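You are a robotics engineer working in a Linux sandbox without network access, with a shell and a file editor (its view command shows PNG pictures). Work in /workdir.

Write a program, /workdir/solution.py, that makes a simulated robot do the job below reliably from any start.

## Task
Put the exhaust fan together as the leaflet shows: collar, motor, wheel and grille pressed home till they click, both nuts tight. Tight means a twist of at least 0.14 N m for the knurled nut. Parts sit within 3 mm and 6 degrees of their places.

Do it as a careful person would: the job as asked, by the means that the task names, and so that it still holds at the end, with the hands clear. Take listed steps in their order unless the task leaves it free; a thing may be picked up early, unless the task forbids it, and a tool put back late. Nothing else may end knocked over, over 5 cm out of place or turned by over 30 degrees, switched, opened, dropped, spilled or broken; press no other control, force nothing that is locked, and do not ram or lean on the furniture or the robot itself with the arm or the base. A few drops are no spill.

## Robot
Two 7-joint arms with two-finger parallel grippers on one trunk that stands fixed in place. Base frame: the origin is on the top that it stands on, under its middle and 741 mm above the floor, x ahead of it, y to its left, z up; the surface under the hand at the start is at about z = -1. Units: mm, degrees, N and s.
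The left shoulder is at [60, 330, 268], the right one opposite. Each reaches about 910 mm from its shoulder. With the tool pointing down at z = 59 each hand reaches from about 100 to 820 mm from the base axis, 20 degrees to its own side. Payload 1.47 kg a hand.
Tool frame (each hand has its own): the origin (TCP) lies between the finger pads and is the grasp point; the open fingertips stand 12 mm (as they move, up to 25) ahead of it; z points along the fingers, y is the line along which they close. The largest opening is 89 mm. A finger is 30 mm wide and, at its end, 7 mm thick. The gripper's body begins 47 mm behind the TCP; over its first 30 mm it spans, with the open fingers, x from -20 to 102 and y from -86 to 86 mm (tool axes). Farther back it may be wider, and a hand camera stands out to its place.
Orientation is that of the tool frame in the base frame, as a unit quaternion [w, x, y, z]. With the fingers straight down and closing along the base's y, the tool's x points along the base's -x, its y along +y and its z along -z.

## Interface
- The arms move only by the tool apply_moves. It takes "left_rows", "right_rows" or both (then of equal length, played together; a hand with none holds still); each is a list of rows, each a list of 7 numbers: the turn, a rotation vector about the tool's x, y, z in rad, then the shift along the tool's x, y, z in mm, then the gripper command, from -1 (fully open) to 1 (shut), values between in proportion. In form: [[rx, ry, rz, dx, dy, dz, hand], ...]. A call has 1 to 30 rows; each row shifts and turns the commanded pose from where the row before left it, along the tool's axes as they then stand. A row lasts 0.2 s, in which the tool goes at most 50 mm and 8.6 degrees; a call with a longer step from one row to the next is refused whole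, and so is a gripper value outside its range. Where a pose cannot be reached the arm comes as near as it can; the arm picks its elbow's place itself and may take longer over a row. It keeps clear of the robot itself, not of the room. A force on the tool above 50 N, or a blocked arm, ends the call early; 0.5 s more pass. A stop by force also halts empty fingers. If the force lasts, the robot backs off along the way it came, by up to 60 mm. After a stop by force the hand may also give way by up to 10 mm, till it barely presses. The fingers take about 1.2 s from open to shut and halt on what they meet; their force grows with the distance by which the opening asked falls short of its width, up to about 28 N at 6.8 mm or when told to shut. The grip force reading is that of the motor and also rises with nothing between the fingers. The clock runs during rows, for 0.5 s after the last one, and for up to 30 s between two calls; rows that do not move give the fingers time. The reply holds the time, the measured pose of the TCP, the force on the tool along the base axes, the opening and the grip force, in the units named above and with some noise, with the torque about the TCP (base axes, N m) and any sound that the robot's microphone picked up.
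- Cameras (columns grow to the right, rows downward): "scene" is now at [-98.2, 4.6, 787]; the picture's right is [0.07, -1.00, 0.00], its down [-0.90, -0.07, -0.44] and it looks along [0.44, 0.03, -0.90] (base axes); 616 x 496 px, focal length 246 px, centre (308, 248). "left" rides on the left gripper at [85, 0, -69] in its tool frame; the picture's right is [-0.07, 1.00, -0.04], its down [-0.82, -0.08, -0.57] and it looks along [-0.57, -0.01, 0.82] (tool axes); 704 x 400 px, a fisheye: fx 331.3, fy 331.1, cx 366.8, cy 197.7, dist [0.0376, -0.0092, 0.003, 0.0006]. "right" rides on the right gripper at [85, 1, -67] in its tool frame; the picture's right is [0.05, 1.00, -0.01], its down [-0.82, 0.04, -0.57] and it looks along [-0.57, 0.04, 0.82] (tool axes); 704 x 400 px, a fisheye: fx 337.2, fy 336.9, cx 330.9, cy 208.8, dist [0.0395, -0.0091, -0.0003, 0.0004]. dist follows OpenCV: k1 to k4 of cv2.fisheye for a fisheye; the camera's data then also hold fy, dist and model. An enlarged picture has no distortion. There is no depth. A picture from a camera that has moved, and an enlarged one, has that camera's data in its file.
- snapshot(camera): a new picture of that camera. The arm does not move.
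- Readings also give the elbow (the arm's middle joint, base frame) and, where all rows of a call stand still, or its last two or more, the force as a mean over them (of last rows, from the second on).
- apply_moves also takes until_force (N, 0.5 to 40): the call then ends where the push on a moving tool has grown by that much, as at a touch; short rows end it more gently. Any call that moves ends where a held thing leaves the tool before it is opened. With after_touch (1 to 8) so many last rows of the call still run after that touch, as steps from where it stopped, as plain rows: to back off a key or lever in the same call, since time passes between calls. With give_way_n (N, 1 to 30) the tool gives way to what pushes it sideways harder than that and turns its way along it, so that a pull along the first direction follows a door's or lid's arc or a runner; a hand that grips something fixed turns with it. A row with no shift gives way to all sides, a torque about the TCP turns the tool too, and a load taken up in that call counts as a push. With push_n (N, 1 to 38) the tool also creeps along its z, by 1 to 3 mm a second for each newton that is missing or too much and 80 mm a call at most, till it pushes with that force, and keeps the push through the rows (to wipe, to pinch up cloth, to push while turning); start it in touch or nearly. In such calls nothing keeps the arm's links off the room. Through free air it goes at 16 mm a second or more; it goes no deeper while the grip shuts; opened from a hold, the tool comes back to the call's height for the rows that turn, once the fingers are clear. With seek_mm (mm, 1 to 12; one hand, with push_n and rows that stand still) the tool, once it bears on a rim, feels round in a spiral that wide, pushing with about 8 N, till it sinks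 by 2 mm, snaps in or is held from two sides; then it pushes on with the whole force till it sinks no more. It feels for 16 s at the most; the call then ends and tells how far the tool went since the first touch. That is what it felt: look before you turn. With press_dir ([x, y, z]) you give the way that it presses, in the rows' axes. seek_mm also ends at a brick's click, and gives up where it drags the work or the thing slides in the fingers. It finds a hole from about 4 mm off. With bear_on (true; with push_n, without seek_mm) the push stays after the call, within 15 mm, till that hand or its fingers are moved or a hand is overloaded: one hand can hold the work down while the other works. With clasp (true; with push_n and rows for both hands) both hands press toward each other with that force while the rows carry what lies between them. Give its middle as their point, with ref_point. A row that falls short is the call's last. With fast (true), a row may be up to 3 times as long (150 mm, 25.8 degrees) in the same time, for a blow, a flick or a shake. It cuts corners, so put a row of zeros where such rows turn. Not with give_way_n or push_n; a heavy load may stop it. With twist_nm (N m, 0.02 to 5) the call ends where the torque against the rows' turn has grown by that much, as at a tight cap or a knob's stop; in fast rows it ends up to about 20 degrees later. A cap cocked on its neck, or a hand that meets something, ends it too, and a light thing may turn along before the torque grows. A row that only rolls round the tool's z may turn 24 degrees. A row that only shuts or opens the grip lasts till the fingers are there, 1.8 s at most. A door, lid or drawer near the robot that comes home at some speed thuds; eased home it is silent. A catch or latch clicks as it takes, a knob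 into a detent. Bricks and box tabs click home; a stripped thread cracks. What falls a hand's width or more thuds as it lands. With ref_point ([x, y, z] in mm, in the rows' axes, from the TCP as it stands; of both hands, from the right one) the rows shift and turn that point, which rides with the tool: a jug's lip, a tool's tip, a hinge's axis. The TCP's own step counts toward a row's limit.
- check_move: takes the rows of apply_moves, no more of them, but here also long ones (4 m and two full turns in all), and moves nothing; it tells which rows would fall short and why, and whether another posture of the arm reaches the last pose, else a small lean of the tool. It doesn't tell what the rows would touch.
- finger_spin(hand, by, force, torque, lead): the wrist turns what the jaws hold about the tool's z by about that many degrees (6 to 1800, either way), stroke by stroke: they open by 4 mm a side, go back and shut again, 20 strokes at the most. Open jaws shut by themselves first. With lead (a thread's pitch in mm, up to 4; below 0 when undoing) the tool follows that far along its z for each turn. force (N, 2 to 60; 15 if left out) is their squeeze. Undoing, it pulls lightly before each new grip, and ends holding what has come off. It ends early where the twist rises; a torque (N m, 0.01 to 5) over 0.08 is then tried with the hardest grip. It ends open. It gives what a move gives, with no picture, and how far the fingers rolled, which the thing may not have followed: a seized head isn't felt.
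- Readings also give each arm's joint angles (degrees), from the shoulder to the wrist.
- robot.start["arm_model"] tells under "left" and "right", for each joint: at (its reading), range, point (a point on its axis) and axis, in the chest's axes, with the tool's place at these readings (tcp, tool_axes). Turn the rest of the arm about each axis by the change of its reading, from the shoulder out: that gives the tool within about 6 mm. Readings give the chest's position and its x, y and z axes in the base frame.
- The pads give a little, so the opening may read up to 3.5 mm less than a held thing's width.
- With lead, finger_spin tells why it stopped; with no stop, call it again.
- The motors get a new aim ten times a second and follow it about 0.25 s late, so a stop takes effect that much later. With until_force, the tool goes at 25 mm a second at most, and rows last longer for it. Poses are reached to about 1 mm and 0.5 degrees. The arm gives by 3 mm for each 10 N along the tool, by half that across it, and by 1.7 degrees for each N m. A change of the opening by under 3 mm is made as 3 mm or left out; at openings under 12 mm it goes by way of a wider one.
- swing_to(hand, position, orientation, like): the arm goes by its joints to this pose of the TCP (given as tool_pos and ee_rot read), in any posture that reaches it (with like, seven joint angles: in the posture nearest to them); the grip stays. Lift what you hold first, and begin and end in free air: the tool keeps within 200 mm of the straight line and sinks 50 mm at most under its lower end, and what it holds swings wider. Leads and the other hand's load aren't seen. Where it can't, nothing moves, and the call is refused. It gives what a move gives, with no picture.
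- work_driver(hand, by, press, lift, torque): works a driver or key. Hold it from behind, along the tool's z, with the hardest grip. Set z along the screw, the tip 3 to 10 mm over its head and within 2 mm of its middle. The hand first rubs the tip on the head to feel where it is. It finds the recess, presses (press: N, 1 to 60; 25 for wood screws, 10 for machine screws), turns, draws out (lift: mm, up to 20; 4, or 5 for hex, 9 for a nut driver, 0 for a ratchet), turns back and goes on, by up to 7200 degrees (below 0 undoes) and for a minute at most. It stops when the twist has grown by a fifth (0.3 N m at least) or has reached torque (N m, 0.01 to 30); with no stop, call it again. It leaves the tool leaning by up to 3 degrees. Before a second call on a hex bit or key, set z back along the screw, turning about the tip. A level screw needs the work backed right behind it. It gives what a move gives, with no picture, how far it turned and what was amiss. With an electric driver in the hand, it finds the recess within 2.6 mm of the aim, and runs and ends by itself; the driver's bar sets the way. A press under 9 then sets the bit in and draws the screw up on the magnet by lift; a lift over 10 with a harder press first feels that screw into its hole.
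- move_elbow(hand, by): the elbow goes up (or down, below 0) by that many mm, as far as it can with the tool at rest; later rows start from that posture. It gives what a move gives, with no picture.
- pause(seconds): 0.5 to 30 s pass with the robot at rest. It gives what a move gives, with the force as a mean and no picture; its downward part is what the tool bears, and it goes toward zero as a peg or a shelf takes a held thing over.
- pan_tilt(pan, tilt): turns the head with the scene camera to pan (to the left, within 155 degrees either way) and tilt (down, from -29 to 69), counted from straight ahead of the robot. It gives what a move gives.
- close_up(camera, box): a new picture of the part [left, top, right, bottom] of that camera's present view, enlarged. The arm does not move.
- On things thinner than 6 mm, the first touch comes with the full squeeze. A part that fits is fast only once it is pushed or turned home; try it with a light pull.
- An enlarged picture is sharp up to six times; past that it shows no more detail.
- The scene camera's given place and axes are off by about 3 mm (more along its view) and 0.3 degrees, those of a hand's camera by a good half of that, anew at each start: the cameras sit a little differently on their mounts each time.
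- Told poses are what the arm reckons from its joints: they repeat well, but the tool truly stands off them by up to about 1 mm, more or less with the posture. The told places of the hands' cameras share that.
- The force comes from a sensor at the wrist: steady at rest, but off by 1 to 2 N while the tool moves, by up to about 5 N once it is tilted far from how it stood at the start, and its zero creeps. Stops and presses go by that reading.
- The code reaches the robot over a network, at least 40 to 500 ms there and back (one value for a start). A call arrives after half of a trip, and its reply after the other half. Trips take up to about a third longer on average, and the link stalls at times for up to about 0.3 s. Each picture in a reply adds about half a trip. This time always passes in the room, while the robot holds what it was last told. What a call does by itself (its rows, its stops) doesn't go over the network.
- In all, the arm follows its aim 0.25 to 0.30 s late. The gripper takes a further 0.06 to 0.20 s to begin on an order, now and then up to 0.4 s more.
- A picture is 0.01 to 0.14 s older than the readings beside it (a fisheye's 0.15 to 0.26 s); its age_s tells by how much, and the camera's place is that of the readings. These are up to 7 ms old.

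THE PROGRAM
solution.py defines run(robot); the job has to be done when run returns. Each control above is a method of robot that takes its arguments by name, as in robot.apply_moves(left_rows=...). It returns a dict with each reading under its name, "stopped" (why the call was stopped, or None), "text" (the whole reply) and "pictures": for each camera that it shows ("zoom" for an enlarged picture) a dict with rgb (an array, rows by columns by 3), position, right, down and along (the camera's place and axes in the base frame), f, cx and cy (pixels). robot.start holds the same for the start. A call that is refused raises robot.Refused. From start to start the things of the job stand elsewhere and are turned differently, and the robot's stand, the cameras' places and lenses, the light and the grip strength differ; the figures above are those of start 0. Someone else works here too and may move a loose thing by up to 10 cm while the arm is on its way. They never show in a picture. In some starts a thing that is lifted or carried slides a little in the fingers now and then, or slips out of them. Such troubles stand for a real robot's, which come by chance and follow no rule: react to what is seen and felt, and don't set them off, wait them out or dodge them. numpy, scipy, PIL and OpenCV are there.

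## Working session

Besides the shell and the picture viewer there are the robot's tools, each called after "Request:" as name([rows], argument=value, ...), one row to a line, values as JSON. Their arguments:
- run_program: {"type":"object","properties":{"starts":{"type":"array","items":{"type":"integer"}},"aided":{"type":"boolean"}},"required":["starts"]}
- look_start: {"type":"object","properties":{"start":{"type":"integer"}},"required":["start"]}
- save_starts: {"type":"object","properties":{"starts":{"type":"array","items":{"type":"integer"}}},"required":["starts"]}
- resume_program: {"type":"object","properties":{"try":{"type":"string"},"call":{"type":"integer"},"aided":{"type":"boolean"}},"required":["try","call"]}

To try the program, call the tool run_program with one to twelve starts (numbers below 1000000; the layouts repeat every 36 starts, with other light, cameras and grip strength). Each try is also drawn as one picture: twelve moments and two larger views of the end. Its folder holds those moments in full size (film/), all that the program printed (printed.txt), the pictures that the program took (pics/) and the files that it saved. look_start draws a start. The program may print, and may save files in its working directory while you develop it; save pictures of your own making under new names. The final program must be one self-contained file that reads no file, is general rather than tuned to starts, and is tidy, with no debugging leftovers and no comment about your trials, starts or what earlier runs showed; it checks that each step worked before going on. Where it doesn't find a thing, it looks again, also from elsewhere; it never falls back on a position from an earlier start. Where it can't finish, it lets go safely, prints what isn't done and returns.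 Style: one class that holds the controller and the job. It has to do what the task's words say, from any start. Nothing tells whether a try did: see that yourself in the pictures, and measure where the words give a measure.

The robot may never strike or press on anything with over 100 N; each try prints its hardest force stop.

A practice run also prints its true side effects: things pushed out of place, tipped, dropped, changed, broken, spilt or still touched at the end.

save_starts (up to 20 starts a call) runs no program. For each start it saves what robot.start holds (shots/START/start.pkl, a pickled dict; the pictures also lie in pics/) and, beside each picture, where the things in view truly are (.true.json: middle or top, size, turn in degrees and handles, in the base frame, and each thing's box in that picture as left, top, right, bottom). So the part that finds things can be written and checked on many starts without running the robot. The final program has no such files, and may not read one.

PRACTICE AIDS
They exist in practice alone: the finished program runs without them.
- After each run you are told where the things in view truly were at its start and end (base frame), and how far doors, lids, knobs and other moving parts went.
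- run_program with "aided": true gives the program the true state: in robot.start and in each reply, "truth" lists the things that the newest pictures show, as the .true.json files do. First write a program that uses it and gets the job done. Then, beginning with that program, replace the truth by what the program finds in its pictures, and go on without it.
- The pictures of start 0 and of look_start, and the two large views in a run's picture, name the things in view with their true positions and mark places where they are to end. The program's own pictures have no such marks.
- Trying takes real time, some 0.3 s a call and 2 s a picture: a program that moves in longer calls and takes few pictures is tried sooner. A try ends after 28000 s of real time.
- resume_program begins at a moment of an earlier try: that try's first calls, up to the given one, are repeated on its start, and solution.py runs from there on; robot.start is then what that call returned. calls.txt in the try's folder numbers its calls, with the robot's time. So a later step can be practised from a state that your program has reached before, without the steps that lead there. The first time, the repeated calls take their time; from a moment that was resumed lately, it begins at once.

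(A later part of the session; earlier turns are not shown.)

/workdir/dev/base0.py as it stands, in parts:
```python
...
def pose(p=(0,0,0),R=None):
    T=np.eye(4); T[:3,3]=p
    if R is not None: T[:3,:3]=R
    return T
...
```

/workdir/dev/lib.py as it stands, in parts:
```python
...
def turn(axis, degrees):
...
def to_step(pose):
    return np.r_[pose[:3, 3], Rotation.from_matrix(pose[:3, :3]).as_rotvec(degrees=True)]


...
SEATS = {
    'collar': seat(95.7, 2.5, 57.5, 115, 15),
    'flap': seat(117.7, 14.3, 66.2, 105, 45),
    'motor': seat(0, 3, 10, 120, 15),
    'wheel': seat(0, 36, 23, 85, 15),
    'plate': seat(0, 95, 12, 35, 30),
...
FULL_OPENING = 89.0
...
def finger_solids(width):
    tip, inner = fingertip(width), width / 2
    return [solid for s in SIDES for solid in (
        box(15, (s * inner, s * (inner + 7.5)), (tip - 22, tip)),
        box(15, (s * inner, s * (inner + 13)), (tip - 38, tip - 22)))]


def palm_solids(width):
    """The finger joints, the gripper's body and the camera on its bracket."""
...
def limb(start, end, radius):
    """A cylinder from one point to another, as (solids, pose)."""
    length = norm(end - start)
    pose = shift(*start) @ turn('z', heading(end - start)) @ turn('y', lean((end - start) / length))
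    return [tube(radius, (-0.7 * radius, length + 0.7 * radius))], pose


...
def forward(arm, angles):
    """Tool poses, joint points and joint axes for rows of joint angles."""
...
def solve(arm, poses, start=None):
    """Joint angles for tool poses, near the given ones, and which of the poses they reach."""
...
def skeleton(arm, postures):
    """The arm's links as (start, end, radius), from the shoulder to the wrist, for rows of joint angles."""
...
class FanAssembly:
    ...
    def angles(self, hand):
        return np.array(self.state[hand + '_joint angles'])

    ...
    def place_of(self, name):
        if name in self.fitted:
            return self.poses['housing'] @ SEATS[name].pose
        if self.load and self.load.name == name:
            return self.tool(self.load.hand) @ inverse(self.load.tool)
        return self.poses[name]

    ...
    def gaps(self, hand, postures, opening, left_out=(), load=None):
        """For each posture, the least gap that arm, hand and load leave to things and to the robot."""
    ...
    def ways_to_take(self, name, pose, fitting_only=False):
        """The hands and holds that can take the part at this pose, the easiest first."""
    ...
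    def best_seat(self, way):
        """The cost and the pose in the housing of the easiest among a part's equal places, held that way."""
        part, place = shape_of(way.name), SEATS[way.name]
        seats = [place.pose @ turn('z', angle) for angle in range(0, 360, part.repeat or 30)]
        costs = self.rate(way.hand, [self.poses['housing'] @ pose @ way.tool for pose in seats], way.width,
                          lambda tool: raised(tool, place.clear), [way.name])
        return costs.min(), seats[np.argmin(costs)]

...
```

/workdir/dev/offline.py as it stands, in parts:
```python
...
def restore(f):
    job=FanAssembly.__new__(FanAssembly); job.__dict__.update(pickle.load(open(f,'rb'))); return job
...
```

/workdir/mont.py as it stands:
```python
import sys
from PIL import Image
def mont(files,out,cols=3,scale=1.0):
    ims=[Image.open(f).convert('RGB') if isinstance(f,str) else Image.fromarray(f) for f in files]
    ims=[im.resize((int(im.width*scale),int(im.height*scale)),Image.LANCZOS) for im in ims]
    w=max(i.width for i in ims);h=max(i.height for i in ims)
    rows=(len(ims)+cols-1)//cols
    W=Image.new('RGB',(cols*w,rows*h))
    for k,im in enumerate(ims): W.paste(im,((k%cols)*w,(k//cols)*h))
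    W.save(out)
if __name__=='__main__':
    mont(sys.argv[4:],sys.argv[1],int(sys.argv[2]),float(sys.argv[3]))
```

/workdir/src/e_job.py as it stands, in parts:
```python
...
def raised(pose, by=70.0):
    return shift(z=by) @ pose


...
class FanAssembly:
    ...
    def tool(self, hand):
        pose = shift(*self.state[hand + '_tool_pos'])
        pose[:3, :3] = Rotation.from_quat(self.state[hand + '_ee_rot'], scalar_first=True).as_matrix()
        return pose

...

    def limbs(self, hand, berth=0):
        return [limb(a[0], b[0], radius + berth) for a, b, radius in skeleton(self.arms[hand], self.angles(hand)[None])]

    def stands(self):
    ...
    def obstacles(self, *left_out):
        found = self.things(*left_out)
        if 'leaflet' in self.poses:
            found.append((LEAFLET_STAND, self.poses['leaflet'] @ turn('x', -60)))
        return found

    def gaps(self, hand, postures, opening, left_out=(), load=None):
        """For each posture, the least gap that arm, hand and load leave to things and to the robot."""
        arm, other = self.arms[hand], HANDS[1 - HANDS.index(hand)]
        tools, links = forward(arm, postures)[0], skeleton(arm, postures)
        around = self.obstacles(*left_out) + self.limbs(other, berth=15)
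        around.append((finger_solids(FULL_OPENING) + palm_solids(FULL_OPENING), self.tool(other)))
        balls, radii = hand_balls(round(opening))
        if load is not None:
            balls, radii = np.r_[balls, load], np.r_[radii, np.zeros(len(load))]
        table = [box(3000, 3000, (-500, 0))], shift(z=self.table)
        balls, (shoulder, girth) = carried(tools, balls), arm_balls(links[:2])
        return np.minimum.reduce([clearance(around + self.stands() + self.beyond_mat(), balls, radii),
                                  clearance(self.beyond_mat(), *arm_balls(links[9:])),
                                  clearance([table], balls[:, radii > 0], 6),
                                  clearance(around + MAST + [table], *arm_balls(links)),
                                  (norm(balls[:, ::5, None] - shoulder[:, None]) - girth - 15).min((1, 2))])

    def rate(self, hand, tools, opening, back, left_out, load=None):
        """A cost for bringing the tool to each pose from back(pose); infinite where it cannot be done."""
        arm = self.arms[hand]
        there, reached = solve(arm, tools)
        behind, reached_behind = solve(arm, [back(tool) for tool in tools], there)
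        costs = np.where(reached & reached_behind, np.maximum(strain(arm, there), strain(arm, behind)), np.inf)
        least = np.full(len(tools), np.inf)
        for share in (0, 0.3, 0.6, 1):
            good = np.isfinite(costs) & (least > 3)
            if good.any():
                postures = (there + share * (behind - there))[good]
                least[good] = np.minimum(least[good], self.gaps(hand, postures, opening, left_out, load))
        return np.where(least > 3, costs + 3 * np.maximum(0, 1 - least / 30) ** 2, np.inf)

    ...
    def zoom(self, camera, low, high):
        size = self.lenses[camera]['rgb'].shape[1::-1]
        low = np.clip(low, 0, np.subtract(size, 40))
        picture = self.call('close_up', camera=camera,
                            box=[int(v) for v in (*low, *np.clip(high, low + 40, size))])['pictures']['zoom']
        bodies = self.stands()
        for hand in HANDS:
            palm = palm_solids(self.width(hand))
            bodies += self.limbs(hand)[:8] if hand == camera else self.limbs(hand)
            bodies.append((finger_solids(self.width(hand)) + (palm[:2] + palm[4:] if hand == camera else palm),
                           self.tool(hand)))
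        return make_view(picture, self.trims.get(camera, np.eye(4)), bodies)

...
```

```bash
cd /workdir && sed -n 290,543p src/e_job.py; cat src/f_run.py dev/dev.py dev/offline.py dev/x3.py build.sh
```

```text
                              and clearance(others + self.stands(), apply(pose, part.skin)[None])[0] > -9
                              and has_colour(part, pose, plan.views))
                    for pose in itertools.islice(likely, 4):
                        found = fit(part, pose, plan.views, (4, 4, 3, LEVEL, LEVEL, 4), others)
                        found.merit = found.score * min(1, 0.5 + found.seen)
                        best = found if best is None or found.merit > best.merit else best
            self.note('search', name, best)
            if best and best.merit > 0.45:
                self.poses[name] = best.pose

    def note(self, *what):
        pass

    def find(self, *names):
        for hand in HANDS:
            self.park(hand)
        self.search(names, [self.scene_views(0), *([self.wide_view(hand)] for hand in HANDS)])
        missing = [name for name in names if name not in self.poses]
        if missing:
            raise RuntimeError(f'not found: {", ".join(missing)}')

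    def survey(self):
        for hand in HANDS:
            self.swing(hand, self.homes[hand])
        self.find(*THINGS)
        self.poses['flap'] = self.poses['block'] @ shift(z=8)

    def measure(self, name, view, spread):
        """Where the view shows a thing that stands on the table."""
        found = fit(shape_of(name), self.place_of(name), [view], spread, self.things(name))
        self.note('measure', name, found, view)
        return found

    def calibrate(self, hand):
        """Learns how the hand's camera sits on its bracket, from views of the housing from all sides."""
        part, arm = SHAPES['housing'], self.arms[hand]
        bearing = heading(self.poses['housing'][:3, 3] - arm.shoulder)
        sightings, backward = [], 0.0
        for roll in (-115, 0, 115):
            self.travel(hand, shift(*self.poses['housing'][:3, 3] + 220 * UP) @ turn('z', bearing + roll) @ turn('x', 180))
            self.call('pause', seconds=0.5)
            view = self.look(hand, 'housing')
            found = self.measure('housing', view, (4, 4, 4, 0.4, 0.4, 2))
            self.poses['housing'] = found.pose
            backward += shows_outlet(found.pose @ turn('z', 180), view) - shows_outlet(found.pose, view)
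            points = seen_edges(part, found.pose, view, [])[0][::10]
            sightings.append((view, points, project(view, apply(found.pose, points))))
        self.trims[hand], self.poses['housing'] = mount_error(sightings, self.poses['housing'])
        self.poses['housing'] = self.poses['housing'] @ turn('z', 180 * (backward > 0))
        self.table = self.poses['housing'][2, 3]
        self.note('trim', to_step(self.trims[hand]), to_step(self.poses['housing']), backward)

    # ------------------------------------------------------------ choosing how to take a part

    def ways_to_take(self, name, pose, fitting_only=False):
        """The hands and holds that can take the part at this pose, the easiest first."""
        ways = []
        choices = [hold for hold in holds(name, pose, self.table) if hold.fits or not fitting_only]
        for hand, opening, back in itertools.product(HANDS, {hold.opening for hold in choices}, (drawn_back, raised)):
            group = [hold for hold in choices if hold.opening == opening and (hold.tilt or back is drawn_back)
                     and self.comes_free(name, pose, back(pose @ hold.tool) @ inverse(hold.tool))]
            costs = self.rate(hand, [pose @ hold.tool for hold in group], opening, back, [name]) if group else []
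            ways += [SimpleNamespace(**vars(hold), name=name, hand=hand, back=back,
                                     cost=cost + hold.number + (hold.tilt / 60) ** 2 + 0.5 * (back is raised))
                     for hold, cost in zip(group, costs) if np.isfinite(cost)]
        return sorted(ways, key=lambda way: way.cost)

    def comes_free(self, name, pose, lifted):
        """Whether the part can go straight from one pose to the other."""
        skin, neighbours = shape_of(name).skin, self.obstacles(name) + self.stands()
        gaps = clearance(neighbours, np.linspace(apply(pose, skin), apply(lifted, skin), 5), enough=5.0)
        return gaps.min() > gaps[0] - 1.5

    def best_seat(self, way):
        """The cost and the pose in the housing of the easiest among a part's equal places, held that way."""
        part, place = shape_of(way.name), SEATS[way.name]
        seats = [place.pose @ turn('z', angle) for angle in range(0, 360, part.repeat or 30)]
        costs = self.rate(way.hand, [self.poses['housing'] @ pose @ way.tool for pose in seats], way.width,
                          lambda tool: raised(tool, place.clear), [way.name])
        return costs.min(), seats[np.argmin(costs)]

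    def direct_way(self, name, pose):
        """The easiest way to take the part and fit it without putting it down, if there is one."""
        ways = self.ways_to_take(name, pose, fitting_only=True)
        ways = [way for hand in HANDS for way in [w for w in ways if w.hand == hand][:2]]
        for way in ways:
            way.cost += 1.5 * self.best_seat(way)[0] + abs(way.tilt) / 15
        return min((way for way in ways if np.isfinite(way.cost)), key=lambda way: way.cost, default=None)

    def free_spots(self, name, hands):
        """Free places on the mat that the hands reach well, the best first."""
        radius = shape_of(name).radius
        ticks = np.arange(-900.0, 900.0, 20.0)
        spots = np.stack(np.meshgrid(ticks, ticks, [self.table]), -1).reshape(-1, 3)
        spots = spots[self.on_mat(spots, radius + 30)]
        room = clearance(self.obstacles(name) + self.stands(), spots[:, None], enough=300.0) - radius
        costs = (norm(spots - self.poses[name][:3, 3]) / 500 + 6 * np.maximum(0, 1 - room / 80) ** 2
                 + sum(((norm(spots[:, :2] - self.arms[hand].shoulder[:2]) - 430) / 170) ** 4 for hand in hands))
        costs[room < 8] = np.inf
        while np.isfinite(costs).any():
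            spot = spots[np.argmin(costs)]
            costs[norm(spots - spot) < 90] = np.inf
            yield spot

    def relay_way(self, name):
        """A way to take the part and a better pose to put it down at: upright if it can be, else as it lies."""
        part, pose = shape_of(name), self.poses[name]
        ways = self.ways_to_take(name, pose)
        upright = [hold for hold in holds(name, np.eye(4), -99) if hold.fits][:2]
        fitter = min(HANDS, key=lambda hand: min(
            self.best_seat(SimpleNamespace(**vars(hold), name=name, hand=hand))[0] for hold in upright))
        as_it_lies = min(part.rests, key=lambda rest: lean((pose @ inverse(rest))[:3, 2]))
        for rest in (part.rests[0], as_it_lies):
            suited = [way for way in ways if lean(-(rest @ way.tool)[:3, 2]) < 62 and abs((rest @ way.tool)[2, 1]) < 0.1]
            options = []
            for hand in HANDS:
                chosen = [way for way in suited if way.hand == hand][:3]
                for spot in itertools.islice(self.free_spots(name, {hand, fitter}), 6 if chosen else 0):
                    targets = [shift(*spot) @ turn('z', yaw) @ rest for yaw in range(0, 360, 30)]
                    rated = [(way.cost + cost, way, target) for way in chosen for target, cost in zip(
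                        targets, self.rate(hand, [t @ way.tool for t in targets], way.opening, raised, [name]))]
                    before = len(options)
                    for cost, way, target in sorted(rated, key=lambda entry: entry[0])[:3]:
                        onward = self.direct_way(name, target) if rest is part.rests[0] else SimpleNamespace(cost=0)
                        if np.isfinite(cost) and onward:
                            options.append((cost + onward.cost, way, target))
                    if len(options) > before:
                        break
            if options:
                return min(options, key=lambda option: option[0])[1:]
        raise RuntimeError(f'no hand can take the {name} where it lies')

    # ------------------------------------------------------------ handling parts

    def pick(self, way):
        name, hand = way.name, way.hand
        if hand not in self.trims:
            self.calibrate(hand)
        if self.openings[hand] < FULL_OPENING:
            self.grip(hand, FULL_OPENING)
        self.travel(hand, way.back(self.poses[name] @ way.tool), then=self.poses[name] @ way.tool)
        self.call('pause', seconds=0.5)
        found = self.measure(name, self.look(hand, name, margin=25), (4, 4, 3, 1, 1, 4))
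        if found.score < 0.45:
            del self.poses[name]
            self.dropped.add(name)
            raise RuntimeError(f'the {name} is no longer where it was')
        self.poses[name] = found.pose
        tool = found.pose @ way.tool
        self.openings[hand] = way.opening
        self.move(hand, way.back(tool, 45), stride=6)
        if self.move(hand, tool, until_force=8):
            raise RuntimeError(f'the fingers met something on their way to the {name}')
        if abs(self.grip(hand, 0) - way.width + 1.5) > 3.5:
            raise RuntimeError(f'the fingers missed the {name}')
        way.tool = inverse(found.pose) @ self.tool(hand)
        self.load = way
        self.move(hand, way.back(tool), stride=12)

    def measure_load(self, view):
        """Learns from the view how the part sits in the fingers."""
        name, tool = self.load.name, self.tool(self.load.hand)
        found = fit(shape_of(name), self.place_of(name), [view], (2, 1, 1.5, 0.7, 2, 1.5),
                    frame=tool @ shift(z=15))
        self.note('load', name, found, view)
        self.load.tool = inverse(found.pose) @ tool

    def put_down(self, pose):
        name, hand = self.load.name, self.load.hand
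        self.travel(hand, shift(z=40) @ pose @ self.load.tool, then=pose @ self.load.tool)
        self.call('pause', seconds=0.5)
        self.measure_load(self.look(hand, name))
        self.move(hand, shift(z=8) @ pose @ self.load.tool)
        self.move(hand, shift(z=-5) @ pose @ self.load.tool, stride=1.5, until_force=3)
        self.let_go(self.load.opening)

    def let_go(self, opening):
        name, hand = self.load.name, self.load.hand
        self.poses[name], self.load = self.place_of(name), None
        self.grip(hand, opening)
        self.move(hand, raised(self.tool(hand)), stride=15)

    def fetch(self, name):
        for _ in range(3):
            way = self.direct_way(name, self.poses[name])
            if way:
                return self.pick(way)
            way, target = self.relay_way(name)
            self.pick(way)
            self.put_down(target)
        raise RuntimeError(f'the {name} cannot be taken so that it fits')

    def line_up(self, name):
        hand, place = self.load.hand, SEATS[name]
        seat_pose = self.best_seat(self.load)[1]

        def over(height, out=0.0):
            return self.poses['housing'] @ shift(out, 0, height) @ seat_pose @ self.load.tool

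        self.travel(hand, over(place.clear), then=over(0))
        self.call('pause', seconds=0.5)
        self.measure_load(self.look(hand, name))
        if name not in ('plate', 'grille'):
            self.poses['housing'] = self.measure('housing', self.look(hand, 'housing'), (2, 2, 1, LEVEL, LEVEL, 1)).pose
        return over

    def insert(self, name):
        hand, place = self.load.hand, SEATS[name]
        over = self.line_up(name)
        out = 3 * (name == 'collar')
        if self.move(hand, over(place.clear, out), over(place.entry + 10, out), over(place.entry + 6), until_force=8):
            raise RuntimeError(f'the {name} met something above its place')
        self.call('pause', seconds=0.5)
        self.measure_load(self.look(hand, name))
        self.move(hand, over(place.entry + 3))
        self.note('left', to_step(inverse(over(0)) @ self.tool(hand)))
        self.dump('over' + name)
        self.move(hand, over(-10), stride=3, until_force=5)
        self.note('left', to_step(inverse(over(0)) @ self.tool(hand)))
        if name.startswith('nut'):
            self.dump('on' + name)
            self.load, load = None, self.load
            for _ in range(3):
                reply = self.call('finger_spin', hand=hand, by=1800, lead=1.0, torque=0.2)
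                if reply['stopped']:
                    break
            self.load = load
        else:
            for force in (6,) if name in ('flap', 'plate') else (10, 20, 30, 38):
                self.play(hand, np.zeros((6, 6)), push_n=force, press_dir=(-self.tool(hand)[2, :3]).tolist())
                self.note('left', to_step(inverse(over(0)) @ self.tool(hand)))
        self.let_go(self.load.width + 7)
        self.grip(hand, FULL_OPENING)
        view = self.look(hand, 'housing', name)
        a = self.measure('housing', view, (1, 1, 1, .1, .1, 1)).pose
        b = self.measure(name, view, (2, 2, 3, 1, 1, 1)).pose
        self.note('REL', name, to_step(inverse(a) @ b))
        self.fitted.append(name)

    def install(self, name):
        for _ in range(5):
            try:
                if name not in self.poses:
                    self.find(name)
                if not self.load:
                    self.fetch(name)
                return self.insert(name)
            except RuntimeError as trouble:
                print(f'Trying again: {trouble}.')
                self.note('TROUBLE', trouble)
                for hand in HANDS:
                    if self.tool(hand)[2, 3] < 200:
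                        self.move(hand, raised(self.tool(hand), 60))
        raise RuntimeError(f'the {name} could not be fitted')


def run(robot):
    FanAssembly(robot).run()


# ================================================================ DEV HARNESS
import pickle, base64, time, traceback
from PIL import Image
np.set_printoptions(precision=2, suppress=True, linewidth=220)
SAVED = None
class Dev(FanAssembly):
    n = 0; k = 0
    def __init__(self, robot):
        self.logf = open('log.txt', 'w')
        if SAVED:
            self.__dict__.update(pickle.loads(base64.b64decode(SAVED))); self.robot = robot
            for l in self.lenses.values(): l['rgb'] = np.zeros(l['rgb'], np.uint8)
            self.call('pause', seconds=0.5)
        else:
            super().__init__(robot)
    def log(self, *a):
        print(*a, file=self.logf, flush=True)
    def dump(self, tag):
        d = {k: v for k, v in self.__dict__.items() if k not in ('robot', 'logf')}
        d['lenses'] = {k: {**l, 'rgb': l['rgb'].shape} for k, l in self.lenses.items()}
        d['state'] = {k: v for k, v in self.state.items() if k != 'pictures'}; d['heard'] = ''
        if d['load']: d['load'] = SimpleNamespace(**{**vars(d['load']), 'back': None})
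        pickle.dump(d, open(f'state_{self.n:03d}_{tag.replace(" ", "")}.pkl', 'wb')); self.log('== state', self.n, tag)
    def call(self, control, **a):
        try:
            r = super().call(control, **a)
        except RuntimeError as e:
            self.log('   RAISED in', control, e, self.state['clock'], self.tool(getattr(self,'h','left'))[:3,3], self.state['stopped']); self.n += 'refused' not in str(e); raise
        self.n += 1
        if 'left_tool_pos' in r and control != 'pan_tilt':
            h = a.get('hand') or ('left' if 'left_rows' in a else 'right' if 'right_rows' in a else getattr(self, 'h', 'left')); self.h = h
            extra = [l for l in r['text'].split('\n') if not l.startswith(('left_', 'right_', 'chest', 'head', 'clock')) and 'joints allow' not in l]
            opts = {k: v for k, v in a.items() if k not in ('hand', 'position', 'orientation', 'like', 'left_rows', 'right_rows')}
            q = f"q{np.round(r[h + '_joint angles']).astype(int).tolist()} dq{np.abs(np.subtract(r[h + '_joint angles'], a['like'])).max():.0f}" if control == 'swing_to' else f"F{r.get(h + '_mean force', r[h + '_contact_force'])} T{r[h + '_ft_torque']}"
            if control != 'pause' or extra:
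                self.log(f"{self.n} {r['clock']} {control[:5]} {h[0]} {r[h + '_tool_pos']} {q} w{r[h + '_gripper_width']}/{r[h + '_finger_force']}".replace(', ', ','), opts or '', ' '.join(extra).split('; the commanded')[0].replace('the force on the tool changed by as much as was asked','TOUCH'))
        return r
    def note(self, kind, *a):
        if kind in ('search', 'measure', 'load'):
            name, f = a[:2]
            if f is None: return self.log('  ', kind, name, None)
            d = to_step(inverse(self.place_of(name)) @ f.pose) if name in self.poses else ''
            tag = ''
            if len(a) > 2:
                v = a[2]; self.k += 1; tag = f'o{self.k:03d}_{name.replace(" ", "")}.jpg'; im = v.rgb.copy()
                part = a[3] if len(a) > 3 else shape_of(name)
                pts = seen_edges(part, f.pose, v, self.things(name) if kind == 'measure' else [])[0]
                for u, w in np.round(project(v, apply(f.pose, pts))).astype(int): im[w, u] = (0, 255, 0)
                Image.fromarray(im).save(tag, quality=92, subsampling=0)
            self.log('  ', kind, name, f'{f.score:.2f}/{f.seen:.2f}', f.pose[:3, 3], 'd', d, tag)
        else:
            self.log('  ', kind, *a)
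import sys,json,glob,pickle,time
sys.path.insert(0,'/workdir')
exec(compile(''.join(open(f).read() for f in sorted(glob.glob('/workdir/src/[a-e]_*.py'))),'/workdir/dev/lib.py','exec'))
open('/workdir/dev/lib.py','w').write(''.join(open(f).read() for f in sorted(glob.glob('/workdir/src/[a-e]_*.py'))))
from PIL import Image
from mont import mont
np.set_printoptions(precision=2,suppress=True,linewidth=200)
def load(f):
    p=json.load(open(f.replace('.png','.json'))); p['rgb']=np.array(Image.open(f).convert('RGB')); return p
TN={'fan housing':'housing','duct collar':'collar','damper flap':'flap','slotted block':'block','fan motor':'motor','blower wheel':'wheel','inlet plate':'plate','knurled nut':'nut','fan grille':'grille','leaflet':'leaflet'}
def truth_poses(tr):
    P={};k=0
    table=min(t['foot_top_z'][0] for t in tr if t['name'] in TN)
    for t in tr:
        n=TN.get(t['name'])
        if not n: continue
        if n=='nut': k+=1; n=f'nut {k}'
        b=shift(*t['centre'][:2],table)@turn('z',t['yaw']); s=shape_of(n)
        P[n]=b@{'housing':shift(-4),'collar':turn('z',180)@SHAPES['collar'].rests[1],'leaflet':shift(0,-22)@SHAPES['leaflet'].rests[1],'flap':shift(z=8)}.get(n,np.eye(4))
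    if 'flap' in P: P['block']=P['flap']@shift(z=-8)
    return P,table
def fake(n):
    st=pickle.load(open(f'/workdir/shots/{n}/start.pkl','rb'))
    job=FanAssembly(SimpleNamespace(start=st))
    tr=list(json.load(open(f'/workdir/shots/{n}/pics/000_scene.true.json')).values())[1]
    job.mat=mat_points(make_view(st['pictures']['scene'],np.eye(4),[]))
    job.state=dict(st)
    for h in HANDS:
        job.state[h+'_joint angles']=job.homes[h]; T=forward(job.arms[h],job.homes[h][None])[0][0]
        job.state[h+'_tool_pos']=T[:3,3]; job.state[h+'_ee_rot']=Rotation.from_matrix(T[:3,:3]).as_quat(scalar_first=True)
    return job,*truth_poses(tr)
def draw(view,items,k=1,others=()):
    im=cv2.resize(view.rgb,None,fx=k,fy=k,interpolation=cv2.INTER_CUBIC)
    for part,pose in items:
        pts,_,_=seen_edges(part,pose,view,others)
        for u,v in (project(view,apply(pose,pts))+.5)*k-.5: 
            im[int(round(v)),int(round(u))]=(0,255,0)
    return im
def restore(f):
    job=FanAssembly.__new__(FanAssembly); job.__dict__.update(pickle.load(open(f,'rb'))); return job
def setq(job,h,q,w=None):
    q=np.array(q,float); job.state[h+'_joint angles']=q; T=forward(job.arms[h],q[None])[0][0]
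    job.state[h+'_tool_pos']=T[:3,3]; job.state[h+'_ee_rot']=Rotation.from_matrix(T[:3,:3]).as_quat(scalar_first=True)
    if w: job.state[h+'_gripper_width']=w
def run(robot):
    j=Dev(robot)
    try:
        if not SAVED: j.survey()
        for name in SEATS:
            if name not in j.fitted:
                j.dump('before'+name); j.install(name)
    except Exception: j.log(traceback.format_exc()); print('EXC')
#!/bin/bash
# build.sh            -> final;  build.sh tail.py [state.pkl] -> dev
cd /workdir
if [ -z "$1" ]; then cat src/[a-f]_*.py | python3 dev/strip.py > solution.py; exit; fi
cat src/[a-e]_*.py dev/dev.py > solution.py
if [ -n "$2" ]; then echo "SAVED = '$(base64 -w0 $2)'" >> solution.py; fi
cat $1 >> solution.py
python3 -m py_compile solution.py
```

```bash
cd /workdir && ls runs runs/017_start20 | head -120; cat > dev/t2.py <<'E'
from dev.offline import *
j=restore('runs/017_start20/state_217_beforeflap.pkl')
for n,p in j.poses.items(): print(n,to_step(j.place_of(n)))
ways=j.ways_to_take('flap',j.poses['flap'],True)
for w in ways: print(w.hand,w.tilt,w.cost,j.best_seat(w)[0])
E
python3 -m dev.t2
```

```text
runs:
003_start0
005_start0
006_start25
007_start25
008_start14
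008_start16
008_start20
008_start3
008_start32
008_start34
008_start4
008_start6
009_start16
010_start0
011_start0
012_start0
013_start0
014_start0
015_start25
016_start25
017_start20

runs/017_start20:
calls.txt
film
film.png
log.txt
o001_housing.jpg
o002_housing.jpg
o003_housing.jpg
o004_collar.jpg
o005_housing.jpg
o006_housing.jpg
o007_housing.jpg
o008_collar.jpg
o009_collar.jpg
o010_collar.jpg
o011_collar.jpg
o012_collar.jpg
o013_collar.jpg
o014_collar.jpg
o015_collar.jpg
o016_collar.jpg
o017_collar.jpg
o018_collar.jpg
o019_collar.jpg
o020_collar.jpg
o021_collar.jpg
o022_collar.jpg
o023_collar.jpg
o024_collar.jpg
o025_collar.jpg
o026_collar.jpg
o027_housing.jpg
o028_collar.jpg
o029_housing.jpg
o030_collar.jpg
o031_flap.jpg
o032_flap.jpg
o033_flap.jpg
pics
printed.txt
solution.py
state_013_beforecollar.pkl
state_208_overcollar.pkl
state_217_beforeflap.pkl
leaflet [588.26 -74.4    1.31  46.83 -46.52 -80.57]
housing [274.51 -60.56   0.77  -0.04  -0.01 -81.86]
grille [450.6  273.51   1.5    0.    -0.    86.39]
plate [ 517.29 -458.59   -6.35    0.     -0.01   67.07]
wheel [164.47 185.39  -5.27   0.    -0.    -0.  ]
block [ 294.33 -484.35   -5.      0.      0.    131.92]
motor [467.19  87.7   -0.01   0.    -0.    -0.01]
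nut 1 [  23.58 -229.04   -5.25    0.     -0.     -0.01]
nut 2 [ 256.63 -396.49   -5.33    0.     -0.      0.01]
flap [ 294.33 -484.35    3.      0.      0.    131.92]
collar [ 288.06 -155.3     3.33   -0.04   -0.01  -81.86]
right 0 0.055492583847365176 inf
right -15 0.09225467290014877 inf
right 0 0.10746200933269837 inf
right -15 0.12783573627974548 inf
right 15 0.16132165482081914 inf
right 15 0.21862551814812897 inf
right -30 0.2652170123533001 inf
right -30 0.283738381630563 inf
right 30 0.402729149192933 inf
right 30 0.4763108369535597 inf
right -45 0.5784735274149237 inf
right -15 0.5954420158848664 inf
right -15 0.6336187166632073 inf
right 15 0.6613216548208192 inf
right 15 0.7186255181481289 inf
right -45 0.7292069401384889 inf
right -30 0.7686679981284337 inf
right -30 0.791342118893622 inf
right 45 0.820002133564588 inf
right 30 0.902729149192933 inf
right 30 0.9763108369535597 inf
right -45 1.0783124427538748 inf
right -45 1.0849108689564362 inf
right 45 1.320002133564588 inf
right 45 1.76028164996564 inf
right 45 2.1089955928087707 inf
```

```bash
cd /workdir && python3 - <<'E'
s=open('src/e_job.py').read()
s=s.replace("lambda tool: raised(tool, place.clear), [way.name])\n        return costs.min()","lambda tool: raised(tool, place.clear), [way.name, *self.fitted])\n        return costs.min()")
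open('src/e_job.py','w').write(s)
E
python3 -m dev.t2 | tail -26 | head -8; ./build.sh dev/x3.py runs/017_start20/state_217_beforeflap.pkl
```

```text
right 0 0.055492583847365176 inf
right -15 0.09225467290014877 inf
right 0 0.10746200933269837 inf
right -15 0.12783573627974548 inf
right 15 0.16132165482081914 inf
right 15 0.21862551814812897 inf
right -30 0.2652170123533001 inf
right -30 0.283738381630563 inf
```

```bash
cd /workdir && cat > dev/t2.py <<'E'
from dev.offline import *
j=restore('runs/017_start20/state_217_beforeflap.pkl')
ways=j.ways_to_take('flap',j.poses['flap'],True)
print(j.angles('left'),j.angles('right'),j.arms['right'].shoulder,j.arms['left'].shoulder)
for w in ways[:8]:
  for a in (0,180):
    T=j.poses['housing']@SEATS['flap'].pose@turn('z',a)@w.tool
    q,ok=solve(j.arms[w.hand],[T]); print(w.tilt,T[:3,3],q,ok,j.gaps(w.hand,q,8,['flap']))
E
python3 -m dev.t2
```

```text
[  60.6   24.5    6.3   97.8   -2.7   57.7 -103.9] [-18.9  -8.5  -1.   67.9   0.1 120.6   0.2] [  59.93 -330.11  268.  ] [ 60.07 329.89 268.  ]
0 [ 291.2  -177.01  111.9 ] [[  33.52  -28.21    0.    164.16   -0.02   44.07 -154.61]] [ True] [-90.17]
0 [ 291.2  -177.01  111.9 ] [[ 33.53 -28.22   0.   164.16  -0.02  44.07  25.41]] [ True] [-90.13]
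-15 [ 293.39 -176.69  114.93] [[  36.23  -39.47    0.35  174.88  -13.01   32.02 -141.33]] [ True] [-51.67]
-15 [ 289.01 -177.32  114.94] [[ 29.84 -16.61  -0.08 152.44   6.39  58.33  17.6 ]] [ True] [-93.6]
0 [ 291.2  -177.01  111.9 ] [[ 33.53 -28.22   0.   164.16  -0.02  44.07  25.41]] [ True] [-90.14]
0 [ 291.2  -177.01  111.9 ] [[  33.52  -28.22    0.    164.16   -0.02   44.07 -154.61]] [ True] [-90.16]
-15 [ 289.01 -177.32  114.94] [[ 29.84 -16.61  -0.08 152.44   6.39  58.33  17.6 ]] [ True] [-93.61]
-15 [ 293.39 -176.69  114.93] [[  36.23  -39.47    0.35  174.88  -13.01   32.02 -141.33]] [ True] [-51.66]
15 [ 289.01 -177.32  114.94] [[  29.83  -16.61   -0.09  152.44    6.38   58.33 -162.41]] [ True] [-93.61]
15 [ 293.39 -176.69  114.93] [[ 36.24 -39.47   0.35 174.88 -13.01  32.02  38.69]] [ True] [-51.61]
15 [ 293.39 -176.69  114.93] [[ 36.24 -39.47   0.35 174.88 -13.01  32.02  38.69]] [ True] [-51.62]
15 [ 289.01 -177.32  114.94] [[  29.83  -16.61   -0.09  152.44    6.38   58.33 -162.41]] [ True] [-93.61]
-30 [ 287.81 -177.49  116.08] [[  39.5   -54.39   -1.23  178.    -36.52   26.98 -119.89]] [False] [-48.74]
-30 [ 294.6  -176.52  116.08] [[ 26.28  -2.74  -0.1  139.48   9.33  72.26  12.9 ]] [ True] [-78.55]
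-30 [ 294.6  -176.52  116.08] [[ 26.28  -2.74  -0.1  139.48   9.33  72.26  12.9 ]] [ True] [-78.54]
-30 [ 287.81 -177.49  116.08] [[  39.51  -54.39   -1.23  178.    -36.52   26.98 -119.88]] [False] [-48.74]
```

```bash
cd /workdir && python3 - <<'E'
s=open('src/e_job.py').read()
s=s.replace("lambda tool: raised(tool, place.clear), [way.name, *self.fitted])\n        return costs.min()","lambda tool: raised(tool, place.clear), [way.name])\n        return costs.min()")
s=s.replace('''    def limbs(self, hand, berth=0):
        return [limb(a[0], b[0], radius + berth) for a, b, radius in skeleton(self.arms[hand], self.angles(hand)[None])]
''','''    def limbs(self, hand, posture, berth=0):
        return [limb(a[0], b[0], radius + berth) for a, b, radius in skeleton(self.arms[hand], posture[None])]
''')
s=s.replace("def gaps(self, hand, postures, opening, left_out=(), load=None):","def gaps(self, hand, postures, opening, left_out=(), load=None, planned=False):")
s=s.replace('''        around = self.obstacles(*left_out) + self.limbs(other, berth=15)
        around.append((finger_solids(FULL_OPENING) + palm_solids(FULL_OPENING), self.tool(other)))
''','''        idle = self.homes[other] if planned else self.angles(other)
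        around = self.obstacles(*left_out) + self.limbs(other, idle, berth=15)
        around.append((finger_solids(FULL_OPENING) + palm_solids(FULL_OPENING), forward(self.arms[other], idle[None])[0][0]))
''')
s=s.replace("self.gaps(hand, postures, opening, left_out, load))","self.gaps(hand, postures, opening, left_out, load, planned=True))")
s=s.replace("bodies += self.limbs(hand)[:8] if hand == camera else self.limbs(hand)","bodies += self.limbs(hand, self.angles(hand))[:8 if hand == camera else None]")
open('src/e_job.py','w').write(s)
E
./build.sh dev/x3.py runs/017_start20/state_217_beforeflap.pkl
```

```text
(no output)
```

Request:
resume_program(try="017_start20", call=217)

```text
start 20: the program ran to its end; ended at 577 s after 98 calls; force stops 0; side effects: none; picture: runs/018_start20/film.png
truly, at the start (base frame, mm): fan housing middle [275.0, -65.0, 52.0], turned -82.0 degrees; damper flap middle [296.0, -486.0, 50.0], turned -48.0 degrees; inlet plate middle [516.0, -458.0, 10.0], turned -113.0 degrees; duct collar middle [239.0, -312.0, 32.0], turned 87.0 degrees; fan motor middle [467.0, 88.0, 26.0], turned -31.0 degrees; blower wheel middle [162.0, 184.0, 21.0], turned 25.0 degrees; knurled nut middle [260.0, -400.0, 7.0], turned -156.0 degrees; knurled nut middle [22.0, -230.0, 7.0], turned 64.0 degrees; fan grille middle [449.0, 274.0, 26.0], turned 176.0 degrees; leaflet middle [683.0, -74.0, 131.0], turned -89.0 degrees; slotted block middle [297.0, -487.0, 16.0], turned -48.0 degrees
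truly, at the end (base frame, mm): fan housing middle [274.0, -69.0, 52.0], turned -82.0 degrees; damper flap middle [290.0, -180.0, 57.0], turned -82.0 degrees; inlet plate middle [273.0, -64.0, 105.0], turned -82.0 degrees; duct collar middle [292.0, -193.0, 51.0], turned -82.0 degrees; fan motor middle [273.0, -65.0, 30.0], turned -23.0 degrees; blower wheel middle [273.0, -65.0, 59.0], turned 67.0 degrees; knurled nut middle [260.0, -400.0, 7.0], turned -156.0 degrees; knurled nut middle [22.0, -230.0, 7.0], turned 64.0 degrees; fan grille middle [449.0, 274.0, 26.0], turned 176.0 degrees
Trying again: there is no free way for the left arm.
Trying again: there is no free way for the left arm.
Trying again: there is no free way for the left arm.
Trying again: there is no free way for the left arm.
Trying again: there is no free way for the left arm.
EXC
```

```bash
cd /workdir && cat runs/018_start20/log.txt | grep -v " swing .*[0-9]  $" | cut -c1-230
```

```text
== state 218 beforeflap
   measure flap 0.80/0.92 [ 294.25 -486.88    2.17] d [-1.83  1.75 -0.84  0.49  0.06 -0.7 ] o031_flap.jpg
224 426.3 apply r [294.9,-485.5,143.9] F[0.4,0.2,-0.3] T[-0.05,0.04,0.01] w30.0/0.0  
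225 429.0 apply r [295.1,-486.2,98.9] F[0.5,0.3,0.1] T[-0.06,0.06,0.01] w30.0/0.0 {'until_force': 8} 
226 430.5 apply r [295.4,-486.5,100.5] F[-0.07,0.29,1.86] T[-0.01,0.07,0.03] w8.0/27.9  
227 432.6 apply r [294.7,-486.1,167.2] F[0.5,0.6,-0.4] T[-0.11,0.07,0.0] w8.0/28.0  
   load flap 0.81/0.74 [ 291.74 -176.3   120.88] d [ 0.09 -1.    0.42 -1.12  0.36 -1.31] o032_flap.jpg
   measure housing 0.83/0.66 [274.42 -62.84  -2.6 ] d [ 2.24 -0.42 -3.37  0.01 -0.03  0.18] o033_housing.jpg
233 441.3 apply r [293.2,-180.9,181.4] F[0.2,0.5,-0.3] T[-0.11,0.03,0.01] w8.0/27.8 {'until_force': 8} 
   load flap 0.74/0.92 [ 292.18 -178.37   84.78] d [ 1.51 -0.52  1.2  -0.02 -0.72 -1.65] o034_flap.jpg
236 443.9 apply r [292.2,-180.0,177.4] F[0.2,0.3,-0.2] T[-0.06,0.02,0.0] w8.0/28.2  
   left [ -1.43  -0.12 -68.83  -0.36  -0.15  -0.11]
== state 236 overflap
237 445.3 apply r [292.9,-179.7,173.6] F[0.4,0.1,0.2] T[-0.01,0.08,0.0] w8.0/28.0 {'until_force': 5} stopped in row 4 (right hand): TOUCH
   left [ -0.62  -0.31 -65.04  -0.36  -0.15  -0.11]
238 447.2 apply r [293.1,-179.4,173.5] F[-2.37,-0.11,5.84] T[-0.11,0.17,-0.04] w8.0/27.7 {'push_n': 6, 'press_dir': [0.021460627172123194, -0.013985622220132493, 0.9996718680909725]} 
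   left [ -0.36  -0.56 -64.95  -0.36  -0.15  -0.11]
239 448.9 apply r [293.0,-179.4,173.3] F[0.39,0.35,0.04] T[-0.08,0.0,0.01] w14.8/0.1  
240 450.8 apply r [292.7,-180.3,240.9] F[0.5,0.4,-0.1] T[-0.07,0.07,0.01] w14.8/0.0  
241 452.9 apply r [292.7,-180.3,240.8] F[0.54,0.3,-0.31] T[-0.03,0.12,0.0] w88.9/0.1  
   measure housing 0.82/0.72 [274.45 -62.88  -3.07] d [ 0.05  0.03 -0.47 -0.02 -0.03 -0.02] o035_housing.jpg
   measure flap 0.24/0.95 [ 291.96 -181.04   73.89] d [-2.27  0.34 -2.89 -0.    1.26 -2.11] o036_flap.jpg
   REL flap [119.57   0.23  76.76  -2.49   0.16 178.01]
== state 242 beforemotor
   measure motor 0.80/1.00 [467.52  89.2    0.65] d [ 0.34  1.49  0.66 -0.6   0.75  0.09] o037_motor.jpg
246 459.8 apply r [469.2,90.5,104.3] F[0.4,0.4,-0.4] T[-0.09,0.04,0.01] w29.6/0.2  
247 462.5 apply r [467.7,89.5,58.7] F[0.3,0.4,0.1] T[-0.08,0.04,0.01] w29.6/0.0 {'until_force': 8} 
248 464.0 apply r [467.7,89.7,59.8] F[0.4,0.31,0.19] T[-0.11,0.05,0.01] w8.0/28.2  
249 466.1 apply r [469.5,90.8,128.7] F[0.5,0.2,-3.8] T[-0.05,0.05,0.01] w8.0/28.1  
   load motor 0.75/0.74 [273.58 -63.56 119.2 ] d [-0.89 -0.4  -1.05 -3.37  4.25  0.04] o038_motor.jpg
   measure housing 0.77/0.80 [274.51 -62.75  -2.51] d [-0.07  0.11  0.09  0.    0.02 -0.07] o039_housing.jpg
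254 475.5 apply r [271.0,-66.1,76.7] F[0.4,0.3,-4.0] T[-0.07,0.05,0.02] w8.0/27.8 {'until_force': 8} 
   load motor 0.72/0.74 [273.9  -62.56  16.3 ] d [-0.6  -0.07 -0.32 -0.31  0.31  0.06] o040_motor.jpg
257 478.1 apply r [271.1,-67.0,74.4] F[0.4,-0.2,-4.3] T[0.0,0.05,0.03] w8.0/28.0  
   left [  1.09   0.22 -13.62  -0.05   0.15   0.07]
== state 257 overmotor
258 479.7 apply r [271.4,-66.2,67.1] F[1.4,2.0,-3.5] T[0.02,0.02,0.02] w8.0/27.8 {'until_force': 5} stopped in row 5 (right hand): TOUCH
   left [ 1.19 -0.08 -6.27 -0.05  0.41  0.02]
259 481.6 apply r [272.6,-64.7,65.0] F[1.35,1.4,5.07] T[-0.02,0.13,0.03] w8.0/27.7 {'push_n': 10, 'press_dir': [-0.10544193857677304, -0.007994667552738983, 0.9943933240322429]} 
   left [ 2.89 -0.03 -4.    0.16  0.52  0.04]
260 483.5 apply r [273.2,-63.9,63.7] F[-0.62,-0.48,14.6] T[-0.01,0.14,0.01] w8.0/27.9 {'push_n': 20, 'press_dir': [-0.10721841381035775, -0.004419314485864398, 0.9942256692519388]} heard: snap
   left [ 3.76 -0.04 -2.6   0.16  0.77  0.04]
261 485.4 apply r [273.3,-63.4,61.7] F[-2.86,-4.23,24.4] T[-0.14,0.21,0.04] w8.0/27.8 {'push_n': 30, 'press_dir': [-0.11165838748568027, -0.004416230196249107, 0.9937368371027369]} 
   left [ 4.02 -0.28 -0.57  0.    0.82  0.03]
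262 487.3 apply r [273.3,-63.4,61.6] F[-4.89,-7.15,33.74] T[-0.2,0.24,0.04] w8.0/28.0 {'push_n': 38, 'press_dir': [-0.11254630819976527, -0.0070951715416791294, 0.9936211486534479]} 
   left [ 4.01 -0.28 -0.47  0.    0.82  0.03]
263 489.4 apply r [272.6,-64.5,61.7] F[0.45,0.21,-1.12] T[-0.06,0.06,0.02] w14.4/0.1  
264 491.3 apply r [271.1,-66.4,115.6] F[0.2,0.2,-0.7] T[-0.04,0.01,0.01] w14.4/0.1  
265 493.2 apply r [271.1,-66.3,115.4] F[0.24,0.37,-0.59] T[-0.06,0.03,0.01] w88.9/0.0  
   measure housing 0.72/0.63 [273.37 -64.03  -2.73] d [ 1.1  -1.32 -0.22  0.1  -0.01  0.06] o041_housing.jpg
   measure motor 0.78/1.00 [273.87 -63.65   3.86] d [-3.95 -4.38  2.51  0.33 -1.05 -0.01] o042_motor.jpg
   REL motor [-0.3   0.56  6.59  1.93 -0.47 89.9 ]
== state 266 beforewheel
   measure wheel 0.83/1.00 [161.25 184.75  -2.88] d [-3.22 -0.64  2.39  0.04  0.08 -0.  ] o043_wheel.jpg
271 502.1 apply r [168.2,180.6,93.2] F[0.7,0.2,0.1] T[-0.05,0.07,0.03] w46.4/0.1  
272 504.8 apply r [158.2,185.9,48.8] F[1.0,0.0,0.1] T[-0.02,0.12,0.03] w46.4/0.0 {'until_force': 8} 
273 506.5 apply r [158.3,185.8,48.8] F[0.78,0.03,0.21] T[-0.05,0.12,0.04] w23.6/27.6  
274 508.6 apply r [174.2,177.9,116.6] F[0.6,0.3,-0.6] T[-0.05,0.08,0.03] w23.2/28.4  
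   load wheel 0.77/0.85 [274.11 -63.52 115.63] d [-0.19 -0.17 -2.88  0.2   0.27 -0.03] o044_wheel.jpg
   measure housing 0.84/0.56 [273.17 -64.21  -2.72] d [ 1.25 -1.54 -0.21  0.02  0.    0.04] o045_housing.jpg
280 517.6 apply r [269.8,-64.5,116.6] F[0.7,0.4,-0.5] T[-0.07,0.09,0.02] w23.2/28.0 {'until_force': 8} 
   load wheel 0.79/0.84 [273.47 -63.84  62.43] d [-0.16  0.03  0.15  0.03  0.04 -0.01] o046_wheel.jpg
283 520.2 apply r [270.1,-65.4,113.4] F[0.7,0.2,-0.1] T[-0.04,0.08,0.01] w23.2/28.0  
   left [ -6.39   0.61 -24.93   0.48  -0.21   0.  ]
== state 283 overwheel
284 521.6 apply r [270.1,-65.4,109.2] F[0.5,0.0,-0.3] T[-0.02,0.06,0.01] w23.2/27.9 {'until_force': 5} stopped in row 4 (right hand): TOUCH
   left [ -5.33   0.6  -20.86   0.47  -0.1    0.  ]
285 523.5 apply r [270.0,-64.6,90.5] F[-0.39,-0.46,2.58] T[-0.09,0.05,0.01] w23.2/28.5 {'push_n': 10, 'press_dir': [0.2541178824176649, 0.006565805596539048, 0.9671509665157919]} 
   left [-0.6  -0.23 -2.77  0.01 -0.02  0.06]
286 525.4 apply r [270.0,-64.3,90.3] F[-5.66,-5.65,19.11] T[-0.21,0.16,0.02] w23.2/27.6 {'push_n': 20, 'press_dir': [0.2527637879251731, -0.001492695596147807, 0.9675268675202643]} 
   left [-0.5  -0.52 -2.59  0.02 -0.13  0.06]
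287 527.3 apply r [270.0,-64.2,89.7] F[-8.87,-7.44,28.25] T[-0.28,0.23,-0.03] w23.2/27.9 {'push_n': 30, 'press_dir': [0.2546777370025075, -0.0013482844880269747, 0.967025042283922]} heard: snap
   left [-0.34 -0.62 -2.01 -0.1  -0.14  0.08]
288 529.2 apply r [271.1,-64.0,87.0] F[-10.02,-9.2,34.91] T[-0.31,0.2,-0.07] w23.2/27.4 {'push_n': 38, 'press_dir': [0.2548164151188726, -0.003326632060091414, 0.9669837269081125]} 
   left [ 1.42 -0.67  0.32 -0.09 -0.03  0.19]
289 531.3 apply r [270.7,-64.7,86.8] F[0.31,0.41,0.34] T[-0.09,0.07,0.02] w31.2/0.1  
290 533.2 apply r [270.6,-64.7,142.2] F[0.4,-0.1,0.2] T[0.0,0.04,0.0] w31.2/0.0  
291 534.9 apply r [270.5,-64.7,142.0] F[0.42,0.24,0.08] T[-0.05,0.04,0.01] w88.9/0.2  
   measure housing 0.83/0.64 [273.31 -64.57  -3.  ] d [ 0.38  0.09 -0.28 -0.05  0.02 -0.03] o047_housing.jpg
   measure wheel 0.79/1.00 [273.15 -64.41  35.16] d [-1.51 -0.    2.54  0.1  -0.15  0.  ] o048_wheel.jpg
   REL wheel [ -0.17  -0.16  38.16   0.07  -0.1  119.87]
== state 292 beforeplate
   measure plate 0.86/0.98 [ 515.95 -457.61   -2.72] d [ 0.38  1.62  3.63 -0.01 -0.03  0.23] o049_plate.jpg
296 540.9 apply r [515.8,-457.4,76.1] F[0.4,0.2,-0.1] T[-0.03,0.05,0.0] w35.7/0.1  
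297 543.6 apply r [515.9,-457.6,31.4] F[0.9,0.1,-0.2] T[-0.02,0.12,0.01] w35.7/0.0 {'until_force': 8} 
298 545.1 apply r [515.7,-457.7,31.5] F[0.55,0.09,-0.06] T[0.11,0.24,0.05] w14.1/27.9  
299 547.2 apply r [516.1,-457.5,100.9] F[0.3,0.4,-2.2] T[-0.06,0.03,0.0] w14.1/27.7  
   load plate 0.80/0.73 [273.61 -64.21 127.34] d [-0.08  0.01  0.15 -0.08 -0.03  0.25] o050_plate.jpg
304 556.8 apply r [272.2,-64.2,144.9] F[0.3,0.3,-2.0] T[-0.05,0.03,0.0] w14.1/27.6 {'until_force': 8} 
   load plate 0.79/0.73 [272.51 -64.45 110.03] d [-0.06 -0.1  -0.31 -0.01  0.01 -0.01] o051_plate.jpg
307 559.3 apply r [273.4,-63.5,141.7] F[0.2,0.3,-2.0] T[-0.07,0.0,0.0] w14.1/27.8  
   left [  0.59  -0.56 -15.05   0.08  -0.02  -0.11]
== state 307 overplate
308 561.6 apply r [272.7,-64.4,127.0] F[0.2,0.0,-2.1] T[-0.01,0.01,0.01] w14.1/27.9 {'until_force': 5} stopped in row 8 (right hand): TOUCH
   left [-0.24  0.21 -0.35  0.08 -0.02 -0.11]
309 563.5 apply r [273.4,-63.4,126.9] F[0.21,-0.81,3.64] T[0.11,-0.01,-0.05] w14.1/28.2 {'push_n': 6, 'press_dir': [-0.0, -0.0, 1.0]} 
   left [ 0.59 -0.67 -0.25 -0.05  0.2  -0.11]
310 565.2 apply r [273.3,-63.5,127.2] F[0.21,0.21,-0.68] T[-0.06,0.03,0.0] w20.5/0.0  
311 567.0 apply r [273.1,-63.9,194.1] F[0.4,0.1,-0.2] T[-0.04,0.04,0.0] w20.5/0.0  
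312 568.9 apply r [273.1,-63.8,193.9] F[0.55,0.14,-0.24] T[-0.03,0.08,-0.01] w88.9/0.1  
   measure housing 0.64/0.04 [273.46 -64.47  -3.25] d [ 0.3   0.26 -0.53 -0.    0.    0.06] o052_housing.jpg
   measure plate 0.82/0.97 [273.52 -63.76  92.32] d [-0.31  0.28 -0.21  0.17 -0.08  0.02] o053_plate.jpg
   REL plate [  -0.63    0.17   95.57   -0.05    0.06 -179.93]
== state 313 beforenut 1
   TROUBLE there is no free way for the left arm
   TROUBLE there is no free way for the left arm
   TROUBLE there is no free way for the left arm
   TROUBLE there is no free way for the left arm
   TROUBLE there is no free way for the left arm
Traceback (most recent call last):
  File "solution.py", line 1399, in run
    j.dump('before'+name); j.install(name)
                           ~~~~~~~~~^^^^^^
  File "solution.py", line 1337, in install
    raise RuntimeError(f'the {name} could not be fitted')
RuntimeError: the nut 1 could not be fitted
```

View /workdir/runs/018_start20/film.png

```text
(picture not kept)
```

```bash
cd /workdir && R=runs/018_start20; python3 mont.py v/a.png 3 0.62 $R/o031* $R/o032* $R/o034* $R/o037* $R/o040* $R/o042*
```

```text
(no output)
```

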